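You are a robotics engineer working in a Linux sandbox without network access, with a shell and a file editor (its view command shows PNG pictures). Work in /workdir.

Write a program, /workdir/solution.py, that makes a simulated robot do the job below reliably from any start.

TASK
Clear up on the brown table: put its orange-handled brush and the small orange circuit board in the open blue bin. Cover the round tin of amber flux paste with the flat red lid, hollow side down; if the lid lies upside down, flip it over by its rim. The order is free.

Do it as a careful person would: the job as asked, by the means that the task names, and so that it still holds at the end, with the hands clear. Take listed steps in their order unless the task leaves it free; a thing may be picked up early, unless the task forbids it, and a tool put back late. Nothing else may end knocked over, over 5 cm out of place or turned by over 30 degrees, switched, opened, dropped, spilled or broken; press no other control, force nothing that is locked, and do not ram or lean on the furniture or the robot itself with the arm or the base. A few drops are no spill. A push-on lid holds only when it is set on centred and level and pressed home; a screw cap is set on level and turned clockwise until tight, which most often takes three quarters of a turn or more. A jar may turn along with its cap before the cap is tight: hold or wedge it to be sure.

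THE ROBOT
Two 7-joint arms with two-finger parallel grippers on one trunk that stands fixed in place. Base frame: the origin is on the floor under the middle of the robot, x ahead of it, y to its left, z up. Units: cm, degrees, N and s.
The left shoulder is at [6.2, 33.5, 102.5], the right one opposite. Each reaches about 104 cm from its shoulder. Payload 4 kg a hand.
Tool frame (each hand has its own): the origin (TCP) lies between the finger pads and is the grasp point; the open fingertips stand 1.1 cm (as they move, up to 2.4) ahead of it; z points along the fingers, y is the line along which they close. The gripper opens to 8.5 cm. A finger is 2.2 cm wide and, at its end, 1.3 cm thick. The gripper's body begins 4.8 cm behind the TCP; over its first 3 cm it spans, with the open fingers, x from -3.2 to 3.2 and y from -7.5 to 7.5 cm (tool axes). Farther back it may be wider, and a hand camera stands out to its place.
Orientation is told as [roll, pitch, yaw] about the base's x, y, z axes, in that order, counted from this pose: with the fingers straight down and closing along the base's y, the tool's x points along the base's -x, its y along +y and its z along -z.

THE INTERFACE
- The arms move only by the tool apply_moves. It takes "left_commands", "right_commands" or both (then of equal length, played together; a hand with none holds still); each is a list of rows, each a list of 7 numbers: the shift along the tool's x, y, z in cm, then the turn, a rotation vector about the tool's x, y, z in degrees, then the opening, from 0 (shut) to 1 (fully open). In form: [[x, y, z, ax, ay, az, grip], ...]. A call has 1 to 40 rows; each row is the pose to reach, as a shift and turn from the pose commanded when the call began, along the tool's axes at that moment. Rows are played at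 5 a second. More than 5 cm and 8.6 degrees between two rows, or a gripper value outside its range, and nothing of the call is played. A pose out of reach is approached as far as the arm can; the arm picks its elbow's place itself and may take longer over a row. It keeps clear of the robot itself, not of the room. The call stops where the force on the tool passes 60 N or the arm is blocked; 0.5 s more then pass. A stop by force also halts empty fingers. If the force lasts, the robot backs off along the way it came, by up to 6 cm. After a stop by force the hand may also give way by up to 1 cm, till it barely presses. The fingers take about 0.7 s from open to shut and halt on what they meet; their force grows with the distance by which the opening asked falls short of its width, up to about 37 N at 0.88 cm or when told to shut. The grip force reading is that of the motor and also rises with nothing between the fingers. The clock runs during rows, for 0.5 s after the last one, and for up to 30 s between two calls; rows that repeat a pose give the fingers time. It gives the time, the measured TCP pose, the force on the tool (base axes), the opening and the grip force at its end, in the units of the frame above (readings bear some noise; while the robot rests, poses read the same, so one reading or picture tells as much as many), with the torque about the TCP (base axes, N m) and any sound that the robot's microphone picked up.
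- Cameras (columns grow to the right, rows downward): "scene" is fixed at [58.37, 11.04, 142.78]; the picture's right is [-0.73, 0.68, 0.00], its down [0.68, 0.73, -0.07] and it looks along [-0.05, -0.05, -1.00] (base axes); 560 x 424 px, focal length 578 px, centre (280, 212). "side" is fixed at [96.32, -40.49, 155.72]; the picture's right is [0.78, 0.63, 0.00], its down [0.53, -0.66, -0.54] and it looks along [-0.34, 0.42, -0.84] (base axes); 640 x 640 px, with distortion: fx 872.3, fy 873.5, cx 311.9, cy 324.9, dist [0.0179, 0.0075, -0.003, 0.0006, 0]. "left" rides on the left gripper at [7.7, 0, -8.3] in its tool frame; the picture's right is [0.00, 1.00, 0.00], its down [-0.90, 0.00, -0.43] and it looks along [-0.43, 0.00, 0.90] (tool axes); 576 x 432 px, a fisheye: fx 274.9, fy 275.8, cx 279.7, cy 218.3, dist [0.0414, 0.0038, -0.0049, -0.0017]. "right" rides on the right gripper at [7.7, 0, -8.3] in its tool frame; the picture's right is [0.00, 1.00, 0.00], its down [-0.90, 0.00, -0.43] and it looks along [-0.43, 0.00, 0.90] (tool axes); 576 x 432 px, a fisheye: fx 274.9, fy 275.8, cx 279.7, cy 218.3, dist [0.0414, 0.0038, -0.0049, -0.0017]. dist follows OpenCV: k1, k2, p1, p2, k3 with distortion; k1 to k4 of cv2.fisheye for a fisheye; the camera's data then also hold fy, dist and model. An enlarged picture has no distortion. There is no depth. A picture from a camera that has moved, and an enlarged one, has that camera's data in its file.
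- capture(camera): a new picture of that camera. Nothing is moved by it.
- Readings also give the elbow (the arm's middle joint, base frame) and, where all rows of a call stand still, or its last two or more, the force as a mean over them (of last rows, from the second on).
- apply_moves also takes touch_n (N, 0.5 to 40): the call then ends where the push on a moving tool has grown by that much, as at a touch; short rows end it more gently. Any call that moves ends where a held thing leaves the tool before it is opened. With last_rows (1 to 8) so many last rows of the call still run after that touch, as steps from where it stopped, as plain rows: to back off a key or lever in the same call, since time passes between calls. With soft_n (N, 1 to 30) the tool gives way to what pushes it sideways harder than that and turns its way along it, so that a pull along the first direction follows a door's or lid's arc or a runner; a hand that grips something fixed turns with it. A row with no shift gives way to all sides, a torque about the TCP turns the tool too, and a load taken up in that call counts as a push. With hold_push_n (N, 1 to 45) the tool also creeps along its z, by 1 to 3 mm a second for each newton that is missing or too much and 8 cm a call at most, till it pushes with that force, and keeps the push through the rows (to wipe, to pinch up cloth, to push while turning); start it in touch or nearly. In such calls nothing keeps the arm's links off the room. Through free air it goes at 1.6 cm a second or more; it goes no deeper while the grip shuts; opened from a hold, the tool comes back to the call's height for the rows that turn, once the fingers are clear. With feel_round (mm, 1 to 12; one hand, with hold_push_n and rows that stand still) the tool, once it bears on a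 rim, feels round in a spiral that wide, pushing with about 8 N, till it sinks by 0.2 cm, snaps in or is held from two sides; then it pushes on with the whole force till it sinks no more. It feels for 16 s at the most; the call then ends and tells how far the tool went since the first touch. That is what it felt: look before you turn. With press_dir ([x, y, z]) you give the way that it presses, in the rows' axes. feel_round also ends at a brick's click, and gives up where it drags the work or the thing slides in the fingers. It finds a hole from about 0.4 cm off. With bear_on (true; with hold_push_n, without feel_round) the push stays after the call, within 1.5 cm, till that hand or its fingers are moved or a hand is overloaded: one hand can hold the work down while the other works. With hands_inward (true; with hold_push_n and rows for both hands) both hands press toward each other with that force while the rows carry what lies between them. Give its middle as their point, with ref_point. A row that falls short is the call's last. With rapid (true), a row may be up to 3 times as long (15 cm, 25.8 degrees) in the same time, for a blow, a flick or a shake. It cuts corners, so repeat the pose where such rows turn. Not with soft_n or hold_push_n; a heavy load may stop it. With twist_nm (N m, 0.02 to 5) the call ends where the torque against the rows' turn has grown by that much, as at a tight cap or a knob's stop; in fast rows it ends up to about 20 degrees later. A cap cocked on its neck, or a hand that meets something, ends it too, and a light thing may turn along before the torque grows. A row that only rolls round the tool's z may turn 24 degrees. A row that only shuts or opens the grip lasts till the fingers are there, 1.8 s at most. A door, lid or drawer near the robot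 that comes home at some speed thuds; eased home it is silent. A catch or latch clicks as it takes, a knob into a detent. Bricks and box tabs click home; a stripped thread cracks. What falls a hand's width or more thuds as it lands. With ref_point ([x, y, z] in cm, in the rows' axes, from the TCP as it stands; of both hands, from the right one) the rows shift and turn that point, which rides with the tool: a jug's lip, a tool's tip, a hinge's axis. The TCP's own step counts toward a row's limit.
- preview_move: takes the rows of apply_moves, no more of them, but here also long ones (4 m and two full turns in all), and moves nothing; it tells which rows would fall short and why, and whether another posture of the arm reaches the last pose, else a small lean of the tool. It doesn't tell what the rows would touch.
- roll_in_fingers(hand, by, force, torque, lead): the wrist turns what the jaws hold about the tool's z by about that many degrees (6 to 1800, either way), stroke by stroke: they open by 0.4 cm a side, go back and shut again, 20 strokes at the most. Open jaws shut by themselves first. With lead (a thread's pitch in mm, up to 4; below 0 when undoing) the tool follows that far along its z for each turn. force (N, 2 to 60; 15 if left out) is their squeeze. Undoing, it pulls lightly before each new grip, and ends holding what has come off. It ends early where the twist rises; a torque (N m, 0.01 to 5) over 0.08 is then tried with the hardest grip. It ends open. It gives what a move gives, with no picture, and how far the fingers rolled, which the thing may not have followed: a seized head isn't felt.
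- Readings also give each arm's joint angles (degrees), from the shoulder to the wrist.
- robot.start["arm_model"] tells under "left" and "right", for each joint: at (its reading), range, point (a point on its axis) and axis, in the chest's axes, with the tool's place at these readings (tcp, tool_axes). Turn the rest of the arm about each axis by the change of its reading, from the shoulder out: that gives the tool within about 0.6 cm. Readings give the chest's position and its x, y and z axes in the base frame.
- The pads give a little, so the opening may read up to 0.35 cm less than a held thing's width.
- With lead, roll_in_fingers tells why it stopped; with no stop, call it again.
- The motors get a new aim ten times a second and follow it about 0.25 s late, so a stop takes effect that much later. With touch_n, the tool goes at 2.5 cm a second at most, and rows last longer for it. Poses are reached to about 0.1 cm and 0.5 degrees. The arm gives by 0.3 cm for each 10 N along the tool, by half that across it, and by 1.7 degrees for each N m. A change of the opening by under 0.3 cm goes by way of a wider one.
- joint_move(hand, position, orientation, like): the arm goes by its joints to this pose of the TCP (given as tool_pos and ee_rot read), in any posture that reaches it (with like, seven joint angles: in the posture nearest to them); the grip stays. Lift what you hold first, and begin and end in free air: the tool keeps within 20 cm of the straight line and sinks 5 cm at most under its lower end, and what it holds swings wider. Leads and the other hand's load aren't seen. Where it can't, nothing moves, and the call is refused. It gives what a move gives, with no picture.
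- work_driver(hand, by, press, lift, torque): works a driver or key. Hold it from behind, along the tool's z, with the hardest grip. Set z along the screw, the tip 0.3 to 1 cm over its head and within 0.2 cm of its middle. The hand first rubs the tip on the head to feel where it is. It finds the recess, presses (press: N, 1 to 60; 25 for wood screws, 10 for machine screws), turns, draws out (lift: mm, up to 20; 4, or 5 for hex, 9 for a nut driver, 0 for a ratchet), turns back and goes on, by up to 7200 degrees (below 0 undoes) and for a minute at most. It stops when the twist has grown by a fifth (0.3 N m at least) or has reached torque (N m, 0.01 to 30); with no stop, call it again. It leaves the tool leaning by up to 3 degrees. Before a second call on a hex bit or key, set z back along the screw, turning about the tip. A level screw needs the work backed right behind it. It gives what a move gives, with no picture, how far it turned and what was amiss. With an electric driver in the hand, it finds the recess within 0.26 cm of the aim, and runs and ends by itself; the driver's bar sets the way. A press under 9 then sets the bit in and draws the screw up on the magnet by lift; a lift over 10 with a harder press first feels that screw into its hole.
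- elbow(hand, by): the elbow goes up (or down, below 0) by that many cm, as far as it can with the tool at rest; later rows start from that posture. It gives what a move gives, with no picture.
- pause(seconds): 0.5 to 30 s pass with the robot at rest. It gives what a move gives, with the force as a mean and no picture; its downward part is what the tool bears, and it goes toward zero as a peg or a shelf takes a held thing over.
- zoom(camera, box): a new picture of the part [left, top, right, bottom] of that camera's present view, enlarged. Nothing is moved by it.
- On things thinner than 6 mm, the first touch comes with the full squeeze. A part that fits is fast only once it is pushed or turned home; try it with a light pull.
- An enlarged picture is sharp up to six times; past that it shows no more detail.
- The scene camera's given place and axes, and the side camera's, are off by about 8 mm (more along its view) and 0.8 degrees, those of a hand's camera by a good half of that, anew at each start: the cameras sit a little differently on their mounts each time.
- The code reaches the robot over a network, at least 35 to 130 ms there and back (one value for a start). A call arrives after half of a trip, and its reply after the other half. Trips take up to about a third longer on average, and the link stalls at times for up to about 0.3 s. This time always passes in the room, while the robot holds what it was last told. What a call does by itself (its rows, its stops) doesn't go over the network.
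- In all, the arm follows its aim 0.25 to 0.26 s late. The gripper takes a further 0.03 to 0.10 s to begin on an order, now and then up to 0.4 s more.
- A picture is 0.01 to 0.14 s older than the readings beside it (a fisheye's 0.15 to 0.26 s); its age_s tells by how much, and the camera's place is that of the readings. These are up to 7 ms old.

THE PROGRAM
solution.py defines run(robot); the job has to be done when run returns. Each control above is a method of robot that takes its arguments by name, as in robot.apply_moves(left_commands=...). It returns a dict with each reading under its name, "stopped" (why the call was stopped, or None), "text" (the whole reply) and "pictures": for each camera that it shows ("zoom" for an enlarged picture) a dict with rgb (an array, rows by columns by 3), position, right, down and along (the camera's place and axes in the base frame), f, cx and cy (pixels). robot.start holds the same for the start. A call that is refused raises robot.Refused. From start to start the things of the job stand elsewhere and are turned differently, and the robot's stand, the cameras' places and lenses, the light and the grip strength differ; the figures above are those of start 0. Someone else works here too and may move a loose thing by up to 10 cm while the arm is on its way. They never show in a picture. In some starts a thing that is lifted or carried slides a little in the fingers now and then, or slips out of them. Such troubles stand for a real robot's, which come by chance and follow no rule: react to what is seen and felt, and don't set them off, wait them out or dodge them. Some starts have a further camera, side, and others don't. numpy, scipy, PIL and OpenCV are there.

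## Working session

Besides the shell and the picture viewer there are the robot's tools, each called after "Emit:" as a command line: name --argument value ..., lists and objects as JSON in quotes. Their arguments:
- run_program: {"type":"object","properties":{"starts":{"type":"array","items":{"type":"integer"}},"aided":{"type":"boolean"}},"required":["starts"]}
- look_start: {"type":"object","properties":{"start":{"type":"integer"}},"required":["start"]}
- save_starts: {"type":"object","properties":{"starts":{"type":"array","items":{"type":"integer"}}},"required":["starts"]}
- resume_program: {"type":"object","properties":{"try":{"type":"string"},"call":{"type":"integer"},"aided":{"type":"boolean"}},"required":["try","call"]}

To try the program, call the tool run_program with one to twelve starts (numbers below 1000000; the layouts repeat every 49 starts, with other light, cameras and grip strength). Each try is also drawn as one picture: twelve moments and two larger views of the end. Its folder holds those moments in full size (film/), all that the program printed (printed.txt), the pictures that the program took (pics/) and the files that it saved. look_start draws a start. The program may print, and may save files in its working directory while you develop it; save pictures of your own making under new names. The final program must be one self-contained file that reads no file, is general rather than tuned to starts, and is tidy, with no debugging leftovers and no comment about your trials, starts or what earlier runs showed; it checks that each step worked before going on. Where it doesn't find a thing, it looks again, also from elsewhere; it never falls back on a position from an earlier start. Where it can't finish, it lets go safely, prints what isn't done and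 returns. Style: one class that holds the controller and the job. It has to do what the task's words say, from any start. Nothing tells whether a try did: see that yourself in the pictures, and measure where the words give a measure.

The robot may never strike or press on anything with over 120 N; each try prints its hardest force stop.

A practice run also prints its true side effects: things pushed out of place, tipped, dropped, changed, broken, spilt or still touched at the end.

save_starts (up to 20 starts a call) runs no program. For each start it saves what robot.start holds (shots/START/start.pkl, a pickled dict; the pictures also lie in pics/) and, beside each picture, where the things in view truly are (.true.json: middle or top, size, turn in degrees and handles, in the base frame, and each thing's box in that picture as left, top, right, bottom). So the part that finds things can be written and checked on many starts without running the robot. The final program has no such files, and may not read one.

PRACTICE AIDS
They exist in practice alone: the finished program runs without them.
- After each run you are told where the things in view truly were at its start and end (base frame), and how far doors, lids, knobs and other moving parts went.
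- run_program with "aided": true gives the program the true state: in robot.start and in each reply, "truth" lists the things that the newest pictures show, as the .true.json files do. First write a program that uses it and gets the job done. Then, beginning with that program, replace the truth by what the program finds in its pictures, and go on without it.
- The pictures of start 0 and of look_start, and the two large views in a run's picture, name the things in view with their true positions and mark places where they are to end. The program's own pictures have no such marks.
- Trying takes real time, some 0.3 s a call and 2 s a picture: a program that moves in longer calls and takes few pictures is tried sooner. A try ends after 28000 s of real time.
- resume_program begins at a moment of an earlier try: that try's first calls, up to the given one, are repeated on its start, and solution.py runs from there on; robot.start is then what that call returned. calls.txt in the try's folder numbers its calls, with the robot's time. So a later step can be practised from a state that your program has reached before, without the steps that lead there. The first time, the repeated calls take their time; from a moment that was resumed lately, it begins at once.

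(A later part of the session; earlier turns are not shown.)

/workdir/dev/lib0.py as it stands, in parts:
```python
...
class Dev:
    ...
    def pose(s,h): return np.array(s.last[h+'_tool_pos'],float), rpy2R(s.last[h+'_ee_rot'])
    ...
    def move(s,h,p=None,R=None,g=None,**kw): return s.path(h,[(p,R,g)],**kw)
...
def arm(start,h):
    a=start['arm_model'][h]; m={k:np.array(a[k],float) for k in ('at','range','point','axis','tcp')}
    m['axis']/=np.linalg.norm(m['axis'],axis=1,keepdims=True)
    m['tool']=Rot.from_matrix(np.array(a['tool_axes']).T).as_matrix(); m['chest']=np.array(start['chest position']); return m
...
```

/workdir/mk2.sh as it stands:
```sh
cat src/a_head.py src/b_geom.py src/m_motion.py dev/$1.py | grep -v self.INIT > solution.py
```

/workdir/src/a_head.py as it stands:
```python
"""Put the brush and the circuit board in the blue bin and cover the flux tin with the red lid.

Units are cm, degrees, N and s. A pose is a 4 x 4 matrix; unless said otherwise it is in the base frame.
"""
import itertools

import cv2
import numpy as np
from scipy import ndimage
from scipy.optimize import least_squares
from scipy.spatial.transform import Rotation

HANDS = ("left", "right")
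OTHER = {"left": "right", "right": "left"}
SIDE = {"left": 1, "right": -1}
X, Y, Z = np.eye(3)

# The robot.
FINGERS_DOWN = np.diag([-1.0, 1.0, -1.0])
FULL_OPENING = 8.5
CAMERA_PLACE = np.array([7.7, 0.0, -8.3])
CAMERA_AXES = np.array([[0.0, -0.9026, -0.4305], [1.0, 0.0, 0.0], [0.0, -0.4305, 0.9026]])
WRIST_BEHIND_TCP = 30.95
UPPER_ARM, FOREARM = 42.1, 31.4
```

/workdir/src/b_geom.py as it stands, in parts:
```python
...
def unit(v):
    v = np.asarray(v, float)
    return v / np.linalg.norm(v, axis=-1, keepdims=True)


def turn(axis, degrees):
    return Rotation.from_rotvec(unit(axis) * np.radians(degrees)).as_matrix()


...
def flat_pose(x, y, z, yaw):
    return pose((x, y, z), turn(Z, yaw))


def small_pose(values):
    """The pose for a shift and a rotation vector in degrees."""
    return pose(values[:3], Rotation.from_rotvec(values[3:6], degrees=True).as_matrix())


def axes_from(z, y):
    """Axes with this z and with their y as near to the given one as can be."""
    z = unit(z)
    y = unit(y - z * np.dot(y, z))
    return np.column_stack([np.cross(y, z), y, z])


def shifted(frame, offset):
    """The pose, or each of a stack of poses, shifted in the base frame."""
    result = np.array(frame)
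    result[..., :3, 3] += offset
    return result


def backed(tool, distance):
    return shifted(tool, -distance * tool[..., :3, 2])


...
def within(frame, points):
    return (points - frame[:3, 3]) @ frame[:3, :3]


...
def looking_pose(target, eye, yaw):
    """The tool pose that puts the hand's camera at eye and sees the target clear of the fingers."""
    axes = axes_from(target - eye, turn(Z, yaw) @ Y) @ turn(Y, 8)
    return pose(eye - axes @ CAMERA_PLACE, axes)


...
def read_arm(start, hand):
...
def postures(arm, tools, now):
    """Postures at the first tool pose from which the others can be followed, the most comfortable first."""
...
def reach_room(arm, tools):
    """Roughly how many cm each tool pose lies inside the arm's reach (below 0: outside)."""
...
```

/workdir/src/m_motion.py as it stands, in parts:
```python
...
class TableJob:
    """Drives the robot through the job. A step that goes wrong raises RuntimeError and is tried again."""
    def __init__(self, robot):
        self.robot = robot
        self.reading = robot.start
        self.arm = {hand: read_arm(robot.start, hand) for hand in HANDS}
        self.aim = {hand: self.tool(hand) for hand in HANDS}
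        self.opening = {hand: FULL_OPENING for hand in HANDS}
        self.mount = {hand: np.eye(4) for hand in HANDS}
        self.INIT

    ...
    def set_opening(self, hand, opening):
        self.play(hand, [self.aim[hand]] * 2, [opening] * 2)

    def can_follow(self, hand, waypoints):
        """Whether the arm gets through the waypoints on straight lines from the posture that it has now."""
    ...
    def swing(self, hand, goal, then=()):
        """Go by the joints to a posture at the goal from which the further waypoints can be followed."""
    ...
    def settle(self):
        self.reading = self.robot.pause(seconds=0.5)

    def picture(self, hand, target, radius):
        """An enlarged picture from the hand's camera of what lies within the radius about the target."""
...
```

View /workdir/v1.png

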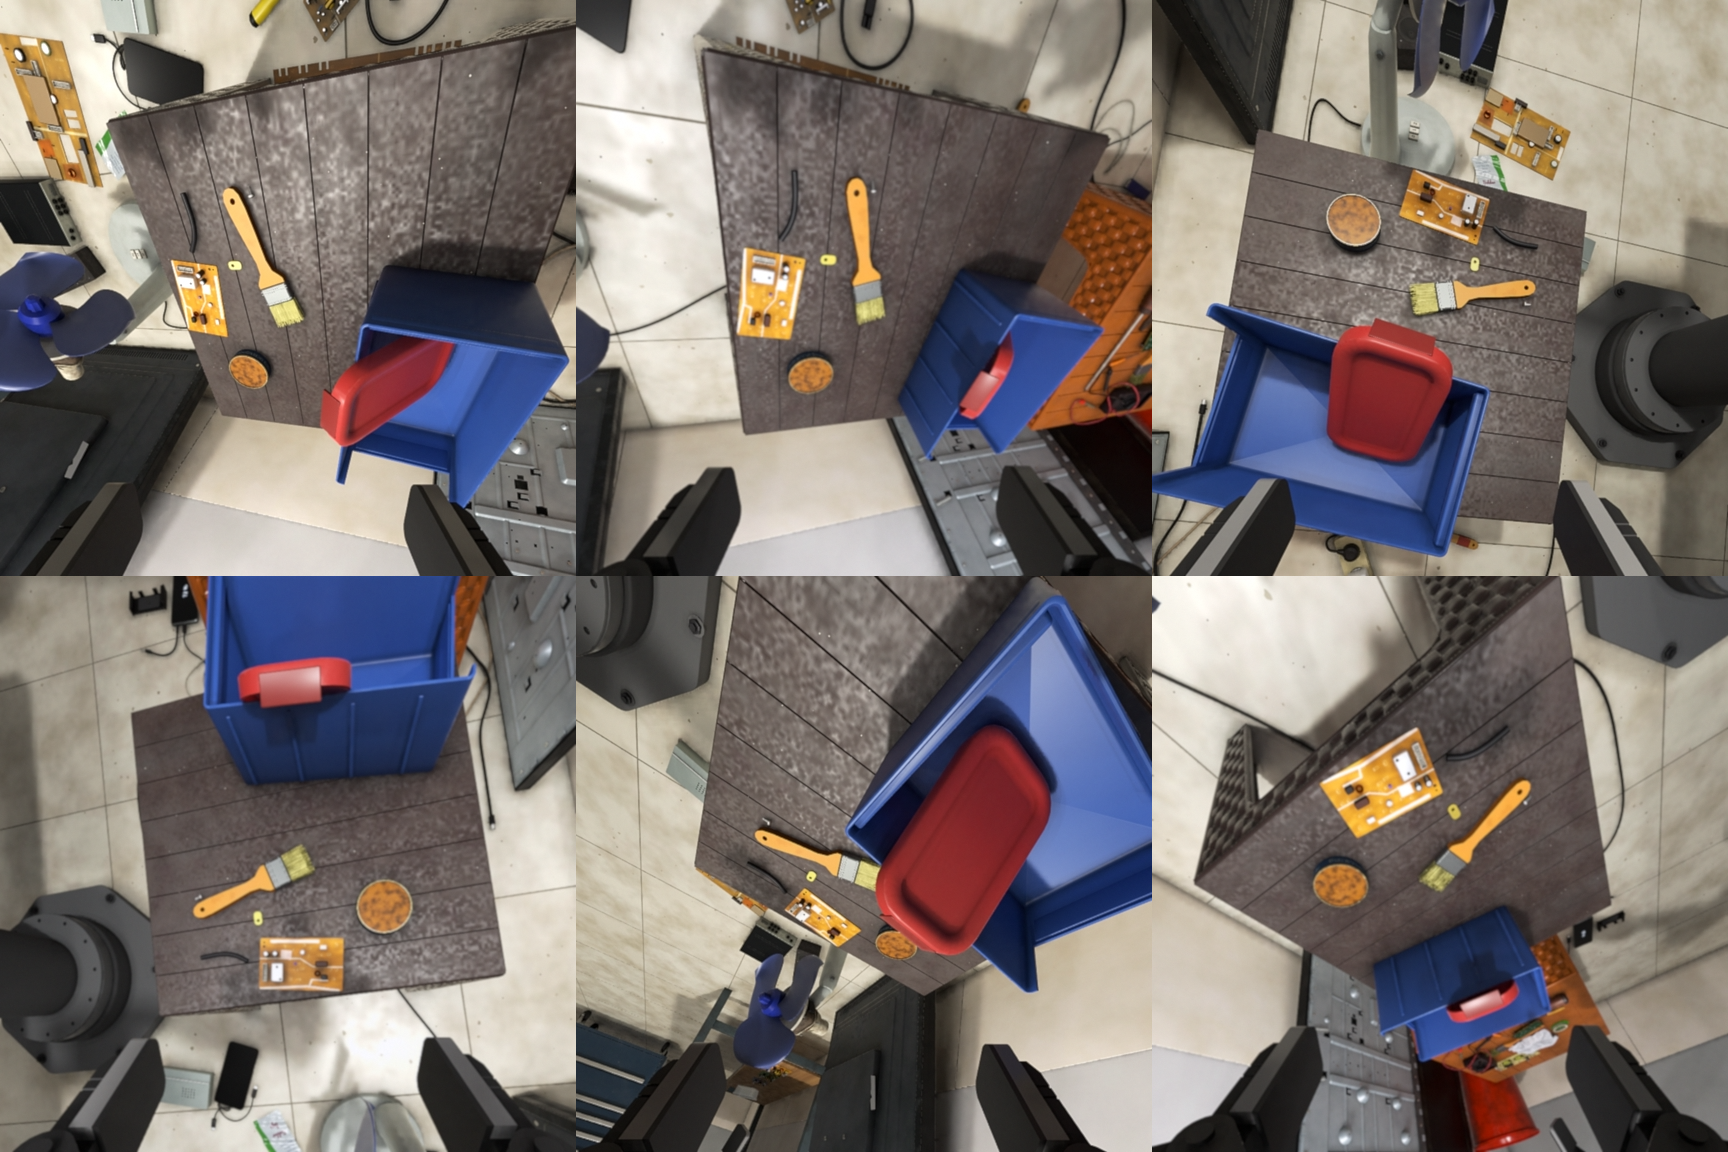

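View /workdir/start0/pics/000_scene.png

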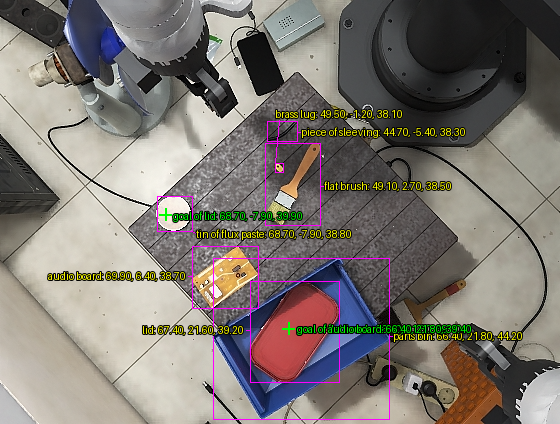

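```bash
cd /workdir; cat dev/lib0.py | sed -n 1,200p | grep -n "def nxt" -A12; cat > dev/e9.py <<'E'
import os
def nxt(opts):
    for i,o in enumerate(opts):
        try:
            os.mkdir(f'/workdir/dev/cnt/{i}'); return o
        except FileExistsError: pass
    return opts[0]
def tr(robot,name='lid',cam='scene'):
    o=robot.capture(camera=cam)
    for t in o['truth']:
        if t['name']==name: return t
def show(d,msg,cam='side'):
    t=tr(d.robot,cam=cam); r=d.reading
    print(msg,t and (t['centre'],t['yaw'],t['tilt']),'w',r['left_grip_width'],r['right_grip_width'],'gf',r['left_grasp_force'],r['right_grasp_force'],'F',r['left_force'],r['right_force'],r['stopped'],'t',r['t'])
def top_grasp(edge,n,phi,flip):
    z=-np.sin(np.radians(phi))*Z-np.cos(np.radians(phi))*n
    ax=axes_from(z,n*flip)
    out=ax[:,1]*flip
    inner=edge-1.25*n+0.53*Z
    return pose(inner+out*0.65-z*2.39,ax)
def hollow_grasp(edge,n,flip):
    return pose(edge-0.15*n+(0.08-2.39)*Z,axes_from(Z,n*flip))
def run(robot):
    d=TableJob(robot)
    phi,opp,far=nxt([(75,0,0),(62,1,0),(62,0,1)])
    print(phi,opp,far)
    T={t['name']:t for t in robot.start['truth']}
    l=T['lid']; lid=pose(l['centre'],turn(Z,l['yaw'])@turn(X,180)); lid[2,3]=38.85
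    n=Y*(1 if lid[0,1]<0 else -1)
    H0=pose([50,5,60],axes_from(-Y,Z*n[1]))
    H0=pose([50,5,60],turn(X,-8)@H0[:3,:3])
    s=np.sign(H0[0,0])
    for flip in (1,-1):
        g=hollow_grasp(n*4.9+X*s*(2.5 if not opp else 0),n,flip)
        if far: g=hollow_grasp(X*8.65*np.sign(lid[1,0]),X*np.sign(lid[1,0]),flip); 
        tool=lid@g
        if d.swing('left',backed(tool,14),[tool]): break
    d.set_opening('left',2.6)
    d.move('left',backed(tool,1.5))
    d.move('left',backed(tool,-0.5),step=0.1,touch_n=2)
    print('touch',within(lid,d.tool('left')[:3,3])+2.36*Z,d.reading['stopped'])
    d.move('left',backed(d.aim['left'],0.1))
    d.set_opening('left',0); show(d,'shut')
    inhand=np.linalg.inv(d.tool('left'))@lid
    d.move('left',shifted(d.aim['left'],Z*18)); show(d,'lift')
    print('exp',(d.tool('left')@inhand)[:3,3])
    if far:
        e=X*np.sign(lid[1,0])
        H0=pose([50,5,62],turn(X,-8)@axes_from(-Y,Z*n[1]))
    goal=H0@np.linalg.inv(inhand)
    ok=d.can_follow('left',[goal]); print('follow',ok)
    print(d.move('left',goal) if ok else d.swing('left',goal)); show(d,'shown')
    lid=d.tool('left')@inhand; print('exp',lid[:3,3])
    for flip in (1,-1):
        g=top_grasp(n*4.9*(-1 if opp else 1)-X*s*(2.5 if not(opp or far) else 0),n*(-1 if opp else 1),phi if not opp else 90,flip)
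        t2=lid@g
        if d.swing('right',backed(t2,12),[t2]): break
    else: print('no way')
    d.settle(); v=d.picture('right',lid[:3,3],13)
    d.set_opening('right',2.6)
    d.move('right',backed(t2,1.2))
    d.move('right',backed(t2,-0.6),step=0.1,touch_n=2)
    print('touch',within(t2,d.tool('right')[:3,3]),d.reading['stopped']); show(d,'touched')
    d.set_opening('right',0); show(d,'shut2')
    robot.capture(camera='right');robot.capture(camera='left')
    d.set_opening('left',2.6); show(d,'open1')
    d.move('left',backed(d.aim['left'],10)); show(d,'back')
    inhand=np.linalg.inv(d.tool('right'))@lid
    d.swing('left',pose([45,36,78],FINGERS_DOWN))
    tin=T['tin of flux paste']['centre']
    for yaw in (-30,150,0,180,-60,120,90,-90,30,210):
        P=flat_pose(tin[0],tin[1],39.9,yaw)@np.linalg.inv(inhand)
        if reach_room(d.arm['right'],shifted(P,Z*1))<0.5: continue
        if d.can_follow('right',[shifted(P,Z*20),P]): d.move('right',shifted(P,Z*20));break
        if d.swing('right',shifted(P,Z*20),[P]): break
    show(d,'above'); print('exp',yaw,(d.tool('right')@inhand)[:3,3])
    d.move('right',shifted(P,Z*2.5)); show(d,'low')
    d.move('right',shifted(P,-Z*1),step=0.1,touch_n=2); show(d,'down'); print('exp',(d.tool('right')@inhand)[:3,3])
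    d.set_opening('right',2.6); d.move('right',backed(d.aim['right'],10)); show(d,'end')
E
rm -rf dev/cnt; mkdir -m 777 dev/cnt; sh mk2.sh e9
```

```text
108:def nxt(opts):
109-    for i,o in enumerate(opts):
110-        try:
111-            os.mkdir(f'/workdir/dev/cnt/{i}'); return o
112-        except FileExistsError: pass
113-def tipz(w): return 2.4-5.75*(1-np.sqrt(1-((w/2-0.58)/5.75)**2))-0.0
114-CAM=np.array([7.7,0,-8.3])
115-def lookpose(target,eye,yaw):
116-    R=frame(np.asarray(target,float)-eye,rotv([0,0,1],yaw)@[0,1,0])@rotv([0,1,0],8)
117-    return eye-R@CAM,R
118-def _zoom3(s,h,P,radius):
119-    cam=s.r.start['pictures'][h]; p,R=s.pose(h)
120-    c=dict(cam,position=p+R@CAM,right=R[:,1],down=R@[-.9026,0,-.4305],along=R@[-.4305,0,.9026])
```

Emit:
run_program --starts '[2,12,51]' --aided true

```text
start 2: the program ran to its end; ended at 59 s after 41 calls; force stops 0; side effects: none; picture: runs/013_start2/film.png
truly, at the start (base frame, cm): flat brush middle [49.1, 2.7, 38.5], turned 16.0 degrees; parts bin middle [68.5, 17.5, 44.2], turned 0.0 degrees; audio board middle [55.1, -2.5, 38.7], turned -89.0 degrees; lid middle [51.1, 17.5, 38.8], turned -90.0 degrees; tin of flux paste middle [65.5, -0.3, 38.8], turned 111.0 degrees; piece of sleeving middle [44.7, -5.4, 38.3]; brass lug middle [49.5, -1.2, 38.1], turned -89.0 degrees; brown table middle [55.9, 9.1, 19.0], turned -90.0 degrees; fan rotor middle [56.3, -38.0, 39.4], turned to -0.0 degrees (shut 0.0, open 360.0)
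truly, at the end (base frame, cm): flat brush middle [49.1, 2.7, 38.5], turned 16.0 degrees; parts bin middle [68.5, 17.5, 44.2], turned 0.0 degrees; audio board middle [55.0, -2.8, 38.7], turned -91.0 degrees; lid middle [65.5, -1.0, 39.8], turned 150.0 degrees; tin of flux paste middle [65.5, -0.3, 38.8], turned 111.0 degrees; brass lug middle [49.4, -1.2, 38.1], turned -91.0 degrees; piece of sleeving middle [44.7, -5.4, 38.3]; screw middle [42.2, 2.6, 38.3], turned -170.0 degrees; brown table middle [55.9, 9.1, 19.0], turned -90.0 degrees; fan rotor middle [56.3, -38.0, 39.4], turned to -0.0 degrees (shut 0.0, open 360.0); fan head middle [63.5, -40.5, 37.3], turned to -0.0 degrees (shut 0.0, open 25.0)
truly, parts that move: fan rotor turns from 0 (shut) to 360 (open) degrees: -0 at the start, -0 to -0 on the way, -0 at the end; fan head turns from 0 (shut) to 25 (open) degrees: -0 at the start, -0 to -0 on the way, -0 at the end
75 0 0
touch [2.47 4.72 0.18] stopped in row 19 (left hand): the force on the tool changed by as much as was asked; the commanded pose now lies on the row's line, as far along as the tool got
shut ([51.1, 17.5, 38.8], -90.0, 180) w 0.26 8.52 gf 27.3 0.0 F [-0.2, -0.3, 0.9] [-0.2, 0.0, 0.2] None t 16.8
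lift ([51.0, 17.6, 56.9], -90.0, 180) w 0.26 8.52 gf 28.1 0.1 F [-0.4, 0.5, -0.2] [0.3, -0.1, 0.0] None t 18.8
exp [50.98597858 17.62997894 56.85172555]
follow True
True
shown ([50.0, 5.1, 60.0], 0.0, 82) w 0.26 8.52 gf 28.0 0.1 F [0.5, -0.4, -0.4] [-0.3, -0.6, 0.0] None t 23.0
exp [49.99356249  5.06423253 59.96928585]
touch [-0.08192724 -0.02518135  0.50988441] stopped in row 18 (right hand): the force on the tool changed by as much as was asked; the commanded pose now lies on the row's line, as far along as the tool got
touched ([50.1, 5.3, 60.0], -1.0, 83) w 0.26 2.66 gf 28.0 0.2 F [0.0, 1.0, -0.2] [0.6, -0.5, 0.1] stopped in row 18 (right hand): the force on the tool changed by as much as was asked; the commanded pose now lies on the row's line, as far along as the tool got t 38.5
shut2 ([50.1, 5.4, 59.9], -1.0, 83) w 0.32 1.33 gf 28.1 32.7 F [1.1, 3.4, -1.7] [-0.1, -2.0, 1.6] None t 39.7
open1 ([50.1, 5.3, 59.8], -1.0, 81) w 2.53 1.3 gf 0.1 32.3 F [1.5, 2.1, 0.1] [-0.5, -2.2, 0.5] None t 41.2
back ([50.1, 5.4, 59.8], -1.0, 81) w 2.6 1.3 gf 0.1 32.7 F [-0.5, -0.4, -0.8] [-1.1, -0.1, 0.1] None t 42.5
above ([65.4, -0.2, 59.6], 150.0, 1) w 2.6 1.3 gf 0.1 32.4 F [0.3, 0.2, -0.6] [-0.3, -0.1, -0.6] None t 53.3
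exp 150 [65.44837128 -0.30292123 59.95658502]
low ([65.4, -0.3, 43.6], 155.0, 28) w 2.6 1.19 gf 0.1 33.1 F [0.2, 0.5, 0.3] [-1.0, -0.5, -0.3] None t 54.9
down ([65.4, -0.3, 43.5], 155.0, 27) w 2.6 1.19 gf 0.0 33.2 F [-0.7, 0.7, -0.4] [0.6, 0.0, 0.4] stopped in row 4 (right hand): the force on the tool changed by as much as was asked; the commanded pose now lies on the row's line, as far along as the tool got t 56.3
exp [65.48766839 -0.37338029 42.36658502]
end ([65.5, -1.0, 39.8], 150.0, 0) w 2.6 2.57 gf 0.1 0.1 F [0.3, -0.9, 0.1] [0.0, -0.4, 0.3] None t 58.8

start 12: the program ran to its end; ended at 55 s after 41 calls; force stops 0; side effects: none; picture: runs/013_start12/film.png
truly, at the start (base frame, cm): flat brush middle [49.1, 2.7, 38.5], turned 16.0 degrees; parts bin middle [68.5, 17.5, 44.2], turned 0.0 degrees; audio board middle [55.1, -2.5, 38.7], turned -89.0 degrees; lid middle [51.1, 17.5, 38.8], turned -90.0 degrees; tin of flux paste middle [68.5, -0.4, 38.8], turned -173.0 degrees; fan rotor middle [56.3, -38.0, 39.4], turned to -0.0 degrees (shut 0.0, open 360.0); piece of sleeving middle [44.7, -5.4, 38.3]; brass lug middle [49.5, -1.2, 38.1], turned -89.0 degrees
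truly, at the end (base frame, cm): flat brush middle [49.1, 2.7, 38.5], turned 16.0 degrees; parts bin middle [68.6, 17.7, 44.2], turned 0.0 degrees; audio board middle [55.1, -2.7, 38.7], turned -91.0 degrees; lid middle [68.1, -0.5, 39.8], turned 156.0 degrees; tin of flux paste middle [68.5, -0.4, 38.8], turned -173.0 degrees; brass lug middle [49.5, -1.2, 38.1], turned -89.0 degrees; piece of sleeving middle [44.7, -5.4, 38.3]; screw middle [42.2, 2.7, 38.3], turned -170.0 degrees; brown table middle [55.9, 9.1, 19.0], turned -90.0 degrees; fan rotor middle [56.3, -38.0, 39.4], turned to -0.0 degrees (shut 0.0, open 360.0); fan head middle [63.5, -40.5, 37.3], turned to -0.0 degrees (shut 0.0, open 25.0)
truly, parts that move: fan rotor turns from 0 (shut) to 360 (open) degrees: -0 at the start, -0 to -0 on the way, -0 at the end; small pliers handle turns from 0 (shut) to 30 (open) degrees: 0 at the start, 0 to 0 on the way, 0 at the end; fan head turns from 0 (shut) to 25 (open) degrees: -0 at the start, -0 to -0 on the way, -0 at the end
62 0 1
touch [-8.58  0.09  0.18] stopped in row 18 (left hand): the force on the tool changed by as much as was asked; the commanded pose now lies on the row's line, as far along as the tool got
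shut ([51.2, 17.6, 38.8], -90.0, 180) w 0.37 8.52 gf 23.6 0.0 F [1.0, -0.3, 0.0] [-0.8, 0.8, 0.9] None t 12.2
lift ([51.2, 17.6, 56.8], -90.0, 180) w 0.37 8.52 gf 23.7 0.2 F [-0.9, 0.0, -0.5] [0.5, 0.6, 0.4] None t 14.3
exp [51.13000471 17.5340274  56.80521988]
follow True
True
shown ([50.0, 4.5, 61.7], 0.0, 83) w 0.37 8.52 gf 23.7 0.1 F [-1.1, -0.1, -0.8] [0.5, 0.2, -1.0] None t 18.4
exp [50.12677456  4.98964553 62.07267353]
touch [-3.00379850e-02  3.96839996e-05  3.46177883e-01] stopped in row 18 (right hand): the force on the tool changed by as much as was asked; the commanded pose now lies on the row's line, as far along as the tool got
touched ([50.0, 4.8, 61.6], 1.0, 83) w 0.37 2.66 gf 23.7 0.3 F [0.8, 1.0, -0.5] [-0.6, -0.9, 0.2] stopped in row 18 (right hand): the force on the tool changed by as much as was asked; the commanded pose now lies on the row's line, as far along as the tool got t 33.9
shut2 ([50.1, 5.0, 61.8], 2.0, 83) w 0.37 1.55 gf 23.7 28.2 F [-0.7, 2.3, 2.0] [0.2, -2.1, 0.1] None t 35.4
open1 ([50.0, 4.7, 62.0], 1.0, 75) w 2.59 1.38 gf 0.1 27.3 F [0.3, 0.6, 0.7] [-0.8, 0.1, 1.3] None t 36.9
back ([50.0, 4.7, 62.0], 1.0, 75) w 2.59 1.38 gf 0.0 27.6 F [-0.6, -0.3, 0.1] [0.0, 0.3, 0.2] None t 38.2
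above ([68.6, -0.4, 60.1], 149.0, 7) w 2.59 1.38 gf 0.1 27.6 F [-0.5, -0.5, 0.0] [-0.1, -0.8, 0.5] None t 48.1
exp 150 [68.44121639 -0.41707054 59.86761488]
low ([68.3, -0.3, 43.3], 155.0, 23) w 2.59 1.24 gf 0.0 27.5 F [-0.6, -0.1, -0.1] [0.2, -1.0, 0.2] None t 49.9
down ([68.4, -0.2, 42.8], 155.0, 25) w 2.59 1.24 gf 0.1 27.7 F [-0.1, 0.1, -0.9] [-0.1, -0.2, 0.2] stopped in row 8 (right hand): the force on the tool changed by as much as was asked; the commanded pose now lies on the row's line, as far along as the tool got t 52.2
exp [68.39791554 -0.39113615 41.85555074]
end ([68.1, -0.5, 39.8], 156.0, 0) w 2.59 2.61 gf 0.0 0.2 F [-0.6, 0.0, -0.2] [-1.3, 0.1, -0.4] None t 54.6

start 51: the program ran to its end; ended at 59 s after 40 calls; force stops 0; side effects: spares box/cap was dropped, not set down; picture: runs/013_start51/film.png
truly, at the start (base frame, cm): flat brush middle [49.1, 2.7, 38.5], turned 16.0 degrees; parts bin middle [68.5, 17.5, 44.2], turned 0.0 degrees; audio board middle [55.1, -2.5, 38.7], turned -89.0 degrees; lid middle [51.1, 17.5, 38.8], turned -90.0 degrees; tin of flux paste middle [65.5, -0.3, 38.8], turned 111.0 degrees; piece of sleeving middle [44.7, -5.4, 38.3]; brass lug middle [49.5, -1.2, 38.1], turned -89.0 degrees; screw middle [42.2, 2.6, 38.3], turned -170.0 degrees; fan rotor middle [56.3, -38.0, 39.4], turned to -0.0 degrees (shut 0.0, open 360.0)
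truly, at the end (base frame, cm): flat brush middle [49.1, 2.7, 38.5], turned 16.0 degrees; parts bin middle [68.5, 17.5, 44.2], turned 0.0 degrees; audio board middle [54.9, -3.1, 38.7], turned -94.0 degrees; lid middle [61.0, 1.2, 41.3], turned -18.0 degrees; brass lug middle [49.4, -1.2, 38.1], turned -92.0 degrees; piece of sleeving middle [44.7, -5.4, 38.3]; brown table middle [55.9, 9.1, 19.0], turned -90.0 degrees; screw middle [42.2, 2.6, 38.3], turned -170.0 degrees; fan rotor middle [56.3, -38.0, 39.4], turned to -0.0 degrees (shut 0.0, open 360.0); fan head middle [63.5, -40.5, 37.3], turned to -0.0 degrees (shut 0.0, open 25.0)
truly, parts that move: fan rotor turns from 0 (shut) to 360 (open) degrees: -0 at the start, -0 to -0 on the way, -0 at the end; fan head turns from 0 (shut) to 25 (open) degrees: -0 at the start, -0 to -0 on the way, -0 at the end
62 1 0
touch [-0.01  4.76  0.18] stopped in row 18 (left hand): the force on the tool changed by as much as was asked; the commanded pose now lies on the row's line, as far along as the tool got
shut ([51.1, 17.5, 38.8], -90.0, 180) w 0.25 8.53 gf 22.5 0.1 F [0.4, -0.3, 1.0] [0.8, -0.9, 0.1] None t 17.3
lift ([51.1, 17.7, 56.8], -90.0, 180) w 0.25 8.53 gf 23.4 0.0 F [0.1, -0.1, -0.1] [-0.8, -0.6, 0.2] None t 19.3
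exp [51.1  17.65 56.87]
follow True
True
shown ([50.0, 5.1, 60.0], 0.0, 82) w 0.25 8.53 gf 23.3 0.1 F [-0.2, 0.5, -0.2] [0.1, 0.0, -0.7] None t 23.5
exp [50.02592732  5.08656079 60.0717677 ]
touch [0.03698457 0.08101106 0.4289381 ] None
touched ([50.0, 5.3, 59.9], 0.0, 84) w 0.3 2.65 gf 22.7 0.2 F [0.8, 1.4, -1.6] [0.0, -0.9, 0.3] None t 37.6
shut2 ([50.0, 5.3, 60.0], 0.0, 85) w 0.3 1.2 gf 22.9 27.8 F [0.1, 1.4, -0.8] [0.9, -1.8, 0.7] None t 39.1
open1 ([50.0, 5.3, 60.0], 0.0, 85) w 2.63 1.2 gf 0.1 27.5 F [0.5, 1.4, 0.3] [-0.3, -0.2, 0.2] None t 40.7
back ([50.0, 5.4, 60.0], 0.0, 85) w 2.63 1.2 gf 0.0 27.8 F [-0.5, 0.1, 0.8] [0.7, 0.4, -0.1] None t 42.0
above ([61.3, 0.7, 42.5], -40.0, 43) w 2.63 0.03 gf 0.1 21.2 F [-0.1, 1.1, 0.6] [-0.1, 0.6, 1.7] stopped in row 9 (right hand): the held thing left the tool; the commanded pose is now the measured one t 49.4
exp -30 [59.69417755  3.10720653 60.1769637 ]
low ([60.8, 0.7, 40.4], -26.0, 4) w 2.63 0.03 gf 0.0 21.0 F [-0.3, -0.1, 0.3] [-0.2, -0.1, 0.6] None t 51.5
down ([60.9, 0.7, 41.1], -25.0, 18) w 2.63 0.03 gf 0.0 18.3 F [0.1, -0.4, -0.5] [0.6, -0.5, 0.3] stopped in row 21 (right hand): the force on the tool changed by as much as was asked; the commanded pose now lies on the row's line, as far along as the tool got t 56.4
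exp [65.48261158 -0.55143079 40.39912491]
end ([61.0, 1.2, 41.3], -18.0, 27) w 2.63 2.56 gf 0.0 0.0 F [-1.1, -0.6, 0.3] [0.5, 0.1, 0.7] None t 59.0
```

```bash
cd /workdir; tail -22 runs/013_start51/calls.txt | cut -c1-170; ls runs/013_start51 runs/013_start51/pics; python3 - <<'E'
import json,glob
for f in sorted(glob.glob('runs/013_start51/*.json')): print(f, open(f).read()[:600])
E
```

```text
19 33.5 s apply_moves
20 37.6 s apply_moves
21 37.7 s capture
22 39.1 s apply_moves
23 39.2 s capture
24 39.3 s capture
25 39.4 s capture
26 40.7 s apply_moves
27 40.8 s capture
28 42.0 s apply_moves
29 42.0 s capture
30 46.9 s joint_move
31 47.0 s preview_move
32 49.4 s apply_moves
33 49.5 s capture
34 51.5 s apply_moves
35 51.6 s capture
36 56.4 s apply_moves
37 56.5 s capture
38 57.7 s apply_moves
39 59.0 s apply_moves
40 59.1 s capture
runs/013_start51:
calls.txt
film
film.png
pics
printed.txt
solution.py

runs/013_start51/pics:
000_left.json
000_left.png
000_right.json
000_right.png
000_scene.json
000_scene.png
000_side.json
000_side.png
010_side.json
010_side.png
012_side.json
012_side.png
016_side.json
016_side.png
021_zoom.json
021_zoom.png
026_side.json
026_side.png
028_side.json
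028_side.png
029_right.json
029_right.png
030_left.json
030_left.png
032_side.json
032_side.png
034_side.json
034_side.png
039_side.json
039_side.png
041_side.json
041_side.png
044_side.json
044_side.png
047_side.json
047_side.png
```

View /workdir/runs/013_start51/film.png

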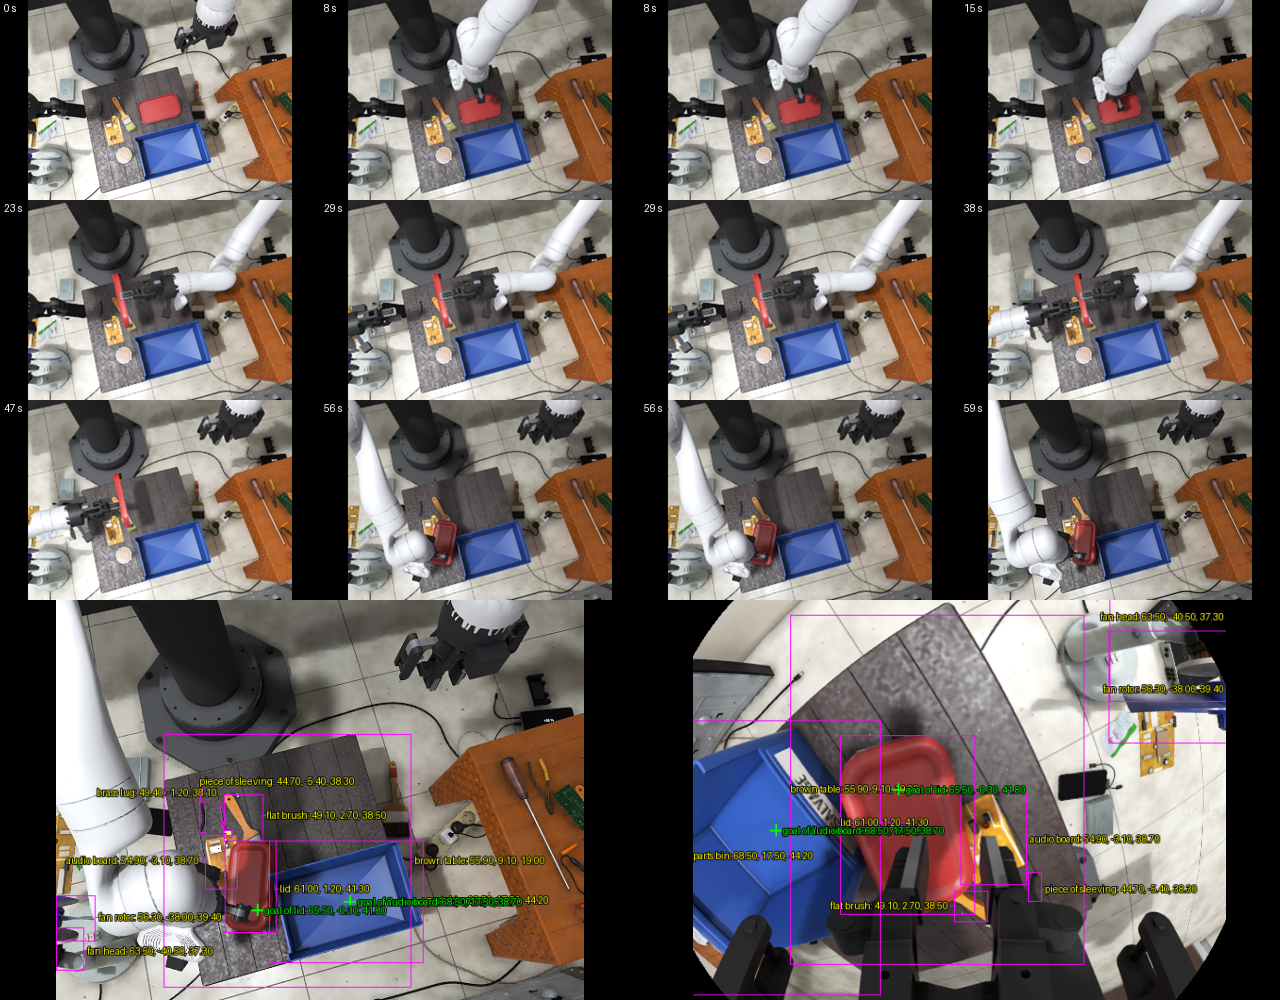

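```bash
cd /workdir; cat > src/c_vision.py <<'E'
# ---------------------------------------------------------------- cameras

def project(view, points):
    seen = within(view["camera"], points)
    return view["centre"] + view["f"] * seen[..., :2] / np.maximum(seen[..., 2:], 0.5)


def rays(view, pixels):
    flat = (np.asarray(pixels, float) - view["centre"]) / view["f"]
    return unit(np.concatenate([flat, np.ones_like(flat[..., :1])], -1) @ view["camera"][:3, :3].T)


def meeting_points(eyes, ways):
    """For pairs of rays (2, n, 3): the midpoint of their nearest approach, and the angle by which they miss."""
    normal = np.cross(ways[0], ways[1])
    gap, size = eyes[1] - eyes[0], (normal ** 2).sum(-1) + 1e-9
    depths = np.array([(np.cross(gap, way) * normal).sum(-1) / size for way in ways[::-1]])
    miss = (gap * normal).sum(-1) / np.sqrt(size) / np.abs(depths).mean(0)
    return (eyes + depths[..., None] * ways).mean(0), np.where(depths.min(0) > 5, miss, 1.0)


def calibrate(views):
    """How each hand's camera sits on its mount, from features seen twice, and where those features are."""
    sift = cv2.SIFT_create(contrastThreshold=0.02)
    features = [sift.detectAndCompute(cv2.cvtColor(view["rgb"], cv2.COLOR_RGB2GRAY), None) for view in views]
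    pairs, sights = [], []
    for pair in itertools.combinations(range(len(views)), 2):
        (points_a, looks_a), (points_b, looks_b) = (features[i] for i in pair)
        for best, second in cv2.BFMatcher().knnMatch(looks_a, looks_b, 2):
            if best.distance < 0.75 * second.distance:
                pairs.append(pair)
                sights.append([[*(points[k].pt - views[i]["centre"] - 0.25) / views[i]["f"], 1] for i, points, k in zip(
                    pair, (points_a, points_b), (best.queryIdx, best.trainIdx))])
    pairs, sights = np.array(pairs).T, unit(np.swapaxes(sights, 0, 1))

    def mounts(values):
        return {hand: small_pose(part) for hand, part in zip(HANDS, values.reshape(2, 6))}

    def meet(values, used):
        cameras = np.array([view["nominal"] @ mounts(values)[view["hand"]] for view in views])[pairs[:, used]]
        return meeting_points(cameras[..., :3, 3], (cameras[..., :3, :3] @ sights[:, used, :, None])[..., 0])

    values, every = np.zeros(12), slice(None)
    for gate in (0.05, 0.015, 0.005):
        used = np.abs(meet(values, every)[1]) < gate
        values = least_squares(lambda v: np.append(meet(v, used)[1] * 4 / gate, v / 2), values, loss="cauchy").x
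    points, miss = meet(values, every)
    return mounts(values), points[np.abs(miss) < 0.003]
E
cat > vt.py <<'E'
import pickle,numpy as np,cv2,time,glob,sys
def load(*parts):
    g={}
    exec(''.join(open(f'/workdir/src/{p}.py').read() for p in parts).replace('self.INIT',''),g)
    return g
E
cat > t1.py <<'E'
from vt import *
globals().update(load('a_head','b_geom','c_vision'))
np.set_printoptions(precision=2,suppress=True,linewidth=200)
for s in (0,3,4,6,7):
    d=pickle.load(open(f'runs/012_start{s}/data.pkl','rb'))
    for name,vs in (('all',d['views']),('first4',d['views'][:4]),('last4',d['views'][2:]),('skip',d['views'][:2]+d['views'][4:])):
        t=time.time(); m,p=calibrate(vs)
        z=p[:,2]; tab=z[(abs(z-38)<1)]; fl=z[abs(z)<1.5]
        print(s,name,len(p),len(tab),np.median(tab).round(2),len(fl),np.median(fl).round(2),*[np.r_[m[h][:3,3],Rotation.from_matrix(m[h][:3,:3]).as_rotvec(degrees=True)] for h in HANDS],round(time.time()-t,1))
E
python3 t1.py
```

```text
0 all 521 411 37.98 8 -0.36 [ 0.19  0.44 -0.79 -0.14  0.07  0.16] [-0.2   0.6  -0.89 -0.06 -0.25  0.3 ] 4.2
0 first4 133 104 37.91 2 -0.6 [ 0.3   0.23  0.02 -0.08 -0.06  0.19] [-0.22  0.46 -0.06  0.1  -0.23  0.41] 1.4
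0 last4 163 80 38.88 2 0.36 [ 0.25  0.76 -0.42  0.08  0.29 -0.41] [-0.25 -0.43 -0.72 -1.3  -0.19  0.31] 1.1
0 skip 263 193 37.98 0 nan [-1.29 -0.09 -0.56 -0.73  0.84  0.12] [-0.45  0.63 -0.97 -0.07  0.22 -0.16] 1.1
3 all 568 398 37.99 18 -0.3 [ 0.27  0.31 -0.9   0.01  0.82 -0.52] [ 0.15  0.89 -0.93  0.25 -0.61  0.78] 2.1
3 first4 164 88 38.03 4 -1.19 [ 0.29  2.67 -8.48 -0.06  0.69 -0.18] [-0.2   3.32 -8.62  0.11 -0.27  0.89] 1.2
3 last4 207 154 38.02 9 -0.29 [ 0.36  0.09  0.47  0.24  0.74 -0.65] [ 0.04  0.25  0.37  0.07 -0.49  0.9 ] 1.0
3 skip 270 195 37.45 9 -0.21 [ 0.5  -0.22  1.19  0.35  0.4   0.06] [ 0.2  -0.12  0.68  0.04 -0.86  0.94] 1.3
4 all 452 346 37.92 14 0.11 [ 0.17 -0.35  0.96  0.1   0.29 -0.02] [-0.51 -0.01  0.63  0.59  0.5  -0.18] 1.8
4 first4 117 59 38.03 11 0.38 [ 0.13 -0.46  0.44 -0.26  0.3   0.24] [-0.28 -0.36  0.31  0.13  0.13  0.18] 1.2
4 last4 140 98 37.91 0 nan [ 0.16  0.28 -1.43 -0.08  0.31 -0.02] [-0.2   0.43 -1.64  0.26  0.13 -0.14] 1.1
4 skip 251 207 37.85 5 -0.94 [ 0.18  0.37 -0.26  0.3   0.05  0.43] [-0.26  0.13 -0.49  0.36 -0.08  0.33] 1.2
6 all 337 182 37.91 10 0.11 [ 0.08 -0.14 -0.45  0.02  0.15  0.09] [ 0.33  0.1  -0.07 -0.18  0.37  0.32] 1.9
6 first4 106 52 37.99 9 -0.43 [ 0.15 -0.08 -0.52  0.07  0.04  0.09] [ 0.28  0.19 -0.14 -0.08  0.47  0.29] 1.1
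6 last4 95 44 38.02 5 -0.58 [ 0.14  0.16 -0.99  0.16  0.05  0.25] [ 0.17  0.12 -0.7  -0.44  0.52  0.56] 0.8
6 skip 177 90 38.8 0 nan [-0.35 -1.8   0.19 -1.96  0.72 -0.97] [ 0.75  0.09  0.92 -0.34 -0.23  0.82] 1.1
7 all 478 393 37.96 16 0.27 [-0.19  0.36 -0.35 -0.19 -0.12 -0.26] [ 0.15 -0.17 -0.92 -0.23  0.08  1.07] 2.9
7 first4 86 45 37.97 12 0.84 [-0.17  0.04  0.27 -0.31 -0.2  -0.1 ] [ 0.03 -0.45 -0.19 -0.32  0.19  1.26] 1.6
7 last4 143 25 38.43 0 nan [-0.36  0.1  -0.37 -0.15 -0.11 -0.04] [-0.03  0.52 -0.91  0.79  0.4   0.94] 1.5
7 skip 292 239 37.42 3 -0.32 [ 0.54  0.69  1.16  0.99 -1.2   0.89] [ 0.51 -0.77 -0.04 -0.3  -0.69  1.74] 1.8
numpy/_core/fromnumeric.py:3860: RuntimeWarning: Mean of empty slice.
  return _methods._mean(a, axis=axis, dtype=dtype,
numpy/_core/_methods.py:144: RuntimeWarning: invalid value encountered in scalar divide
  ret = ret.dtype.type(ret / rcount)
```

```bash
cd /workdir; cat > dev/e10.py <<'E'
import pickle
def run(robot):
    d=TableJob(robot); C=np.array([59,4,38.]); views=[]
    T={t['name']:t for t in robot.start['truth']}
    for h in HANDS: views.append(d.picture(h,C,32))
    for eye,yaw,at in SURVEY:
        for h in HANDS:
            sg=np.array([1,SIDE[h],1])
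            ok=d.swing(h,looking_pose(C+at*sg,C+eye*sg,yaw*SIDE[h]))
            if not ok: print(h,eye,'failed')
        d.settle()
        for h in HANDS: views.append(d.picture(h,C+at*np.array([1,SIDE[h],1]),32))
    o=robot.capture(camera='scene'); T2={t['name']:t for t in o['truth']}
    print(d.reading['t'])
    pickle.dump(dict(views=views,truth=T,truth2=T2,start=robot.start),open('data.pkl','wb'))
SURVEY=(((-16,15,28),0,(-6,2,0)),((4,17,48),90,(0,2,0)),((-14,21,48),10,(0,0,0)))
E
sh mk2.sh e10; python3 - <<'E'
from vt import *
globals().update(load('a_head','b_geom'))
st=pickle.load(open('shots/3/start.pkl','rb'))
C=np.array([59,4,38.])
for eye,yaw,at in (((-16,15,28),0,(-6,2,0)),((4,17,48),90,(0,2,0)),((-14,21,48),10,(0,0,0))):
    for h in HANDS:
        sg=np.array([1,SIDE[h],1]); t=looking_pose(C+at*sg,C+eye*sg,yaw*SIDE[h]); a=read_arm(st,h)
        print(h,t[:3,3].round(),reach_room(a,t).round(1),[p.round() for p in postures(a,[t],np.array(st[h+'_joint angles']))[:1]])
E
```

```text
left [52. 15. 60.] 9.4 [array([  4.,  67.,  -4., 109.,  65., -20., 114.])]
right [52. -7. 60.] 11.1 [array([ 14.,  67.,  -6., 106.,  58., -17., 112.])]
left [62. 24. 75.] -0.0 [array([-12.,  60., -14.,  74., -16.,  55., 104.])]
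right [ 62. -16.  75.] 1.6 [array([ -3.,  59., -13.,  74., -19.,  52.,  99.])]
left [54. 23. 79.] 0.4 [array([-38.,  59., -59., 106.,  47.,  33., 135.])]
right [ 54. -15.  79.] 2.6 [array([-23.,  54., -50., 106.,  39.,  26., 133.])]
```

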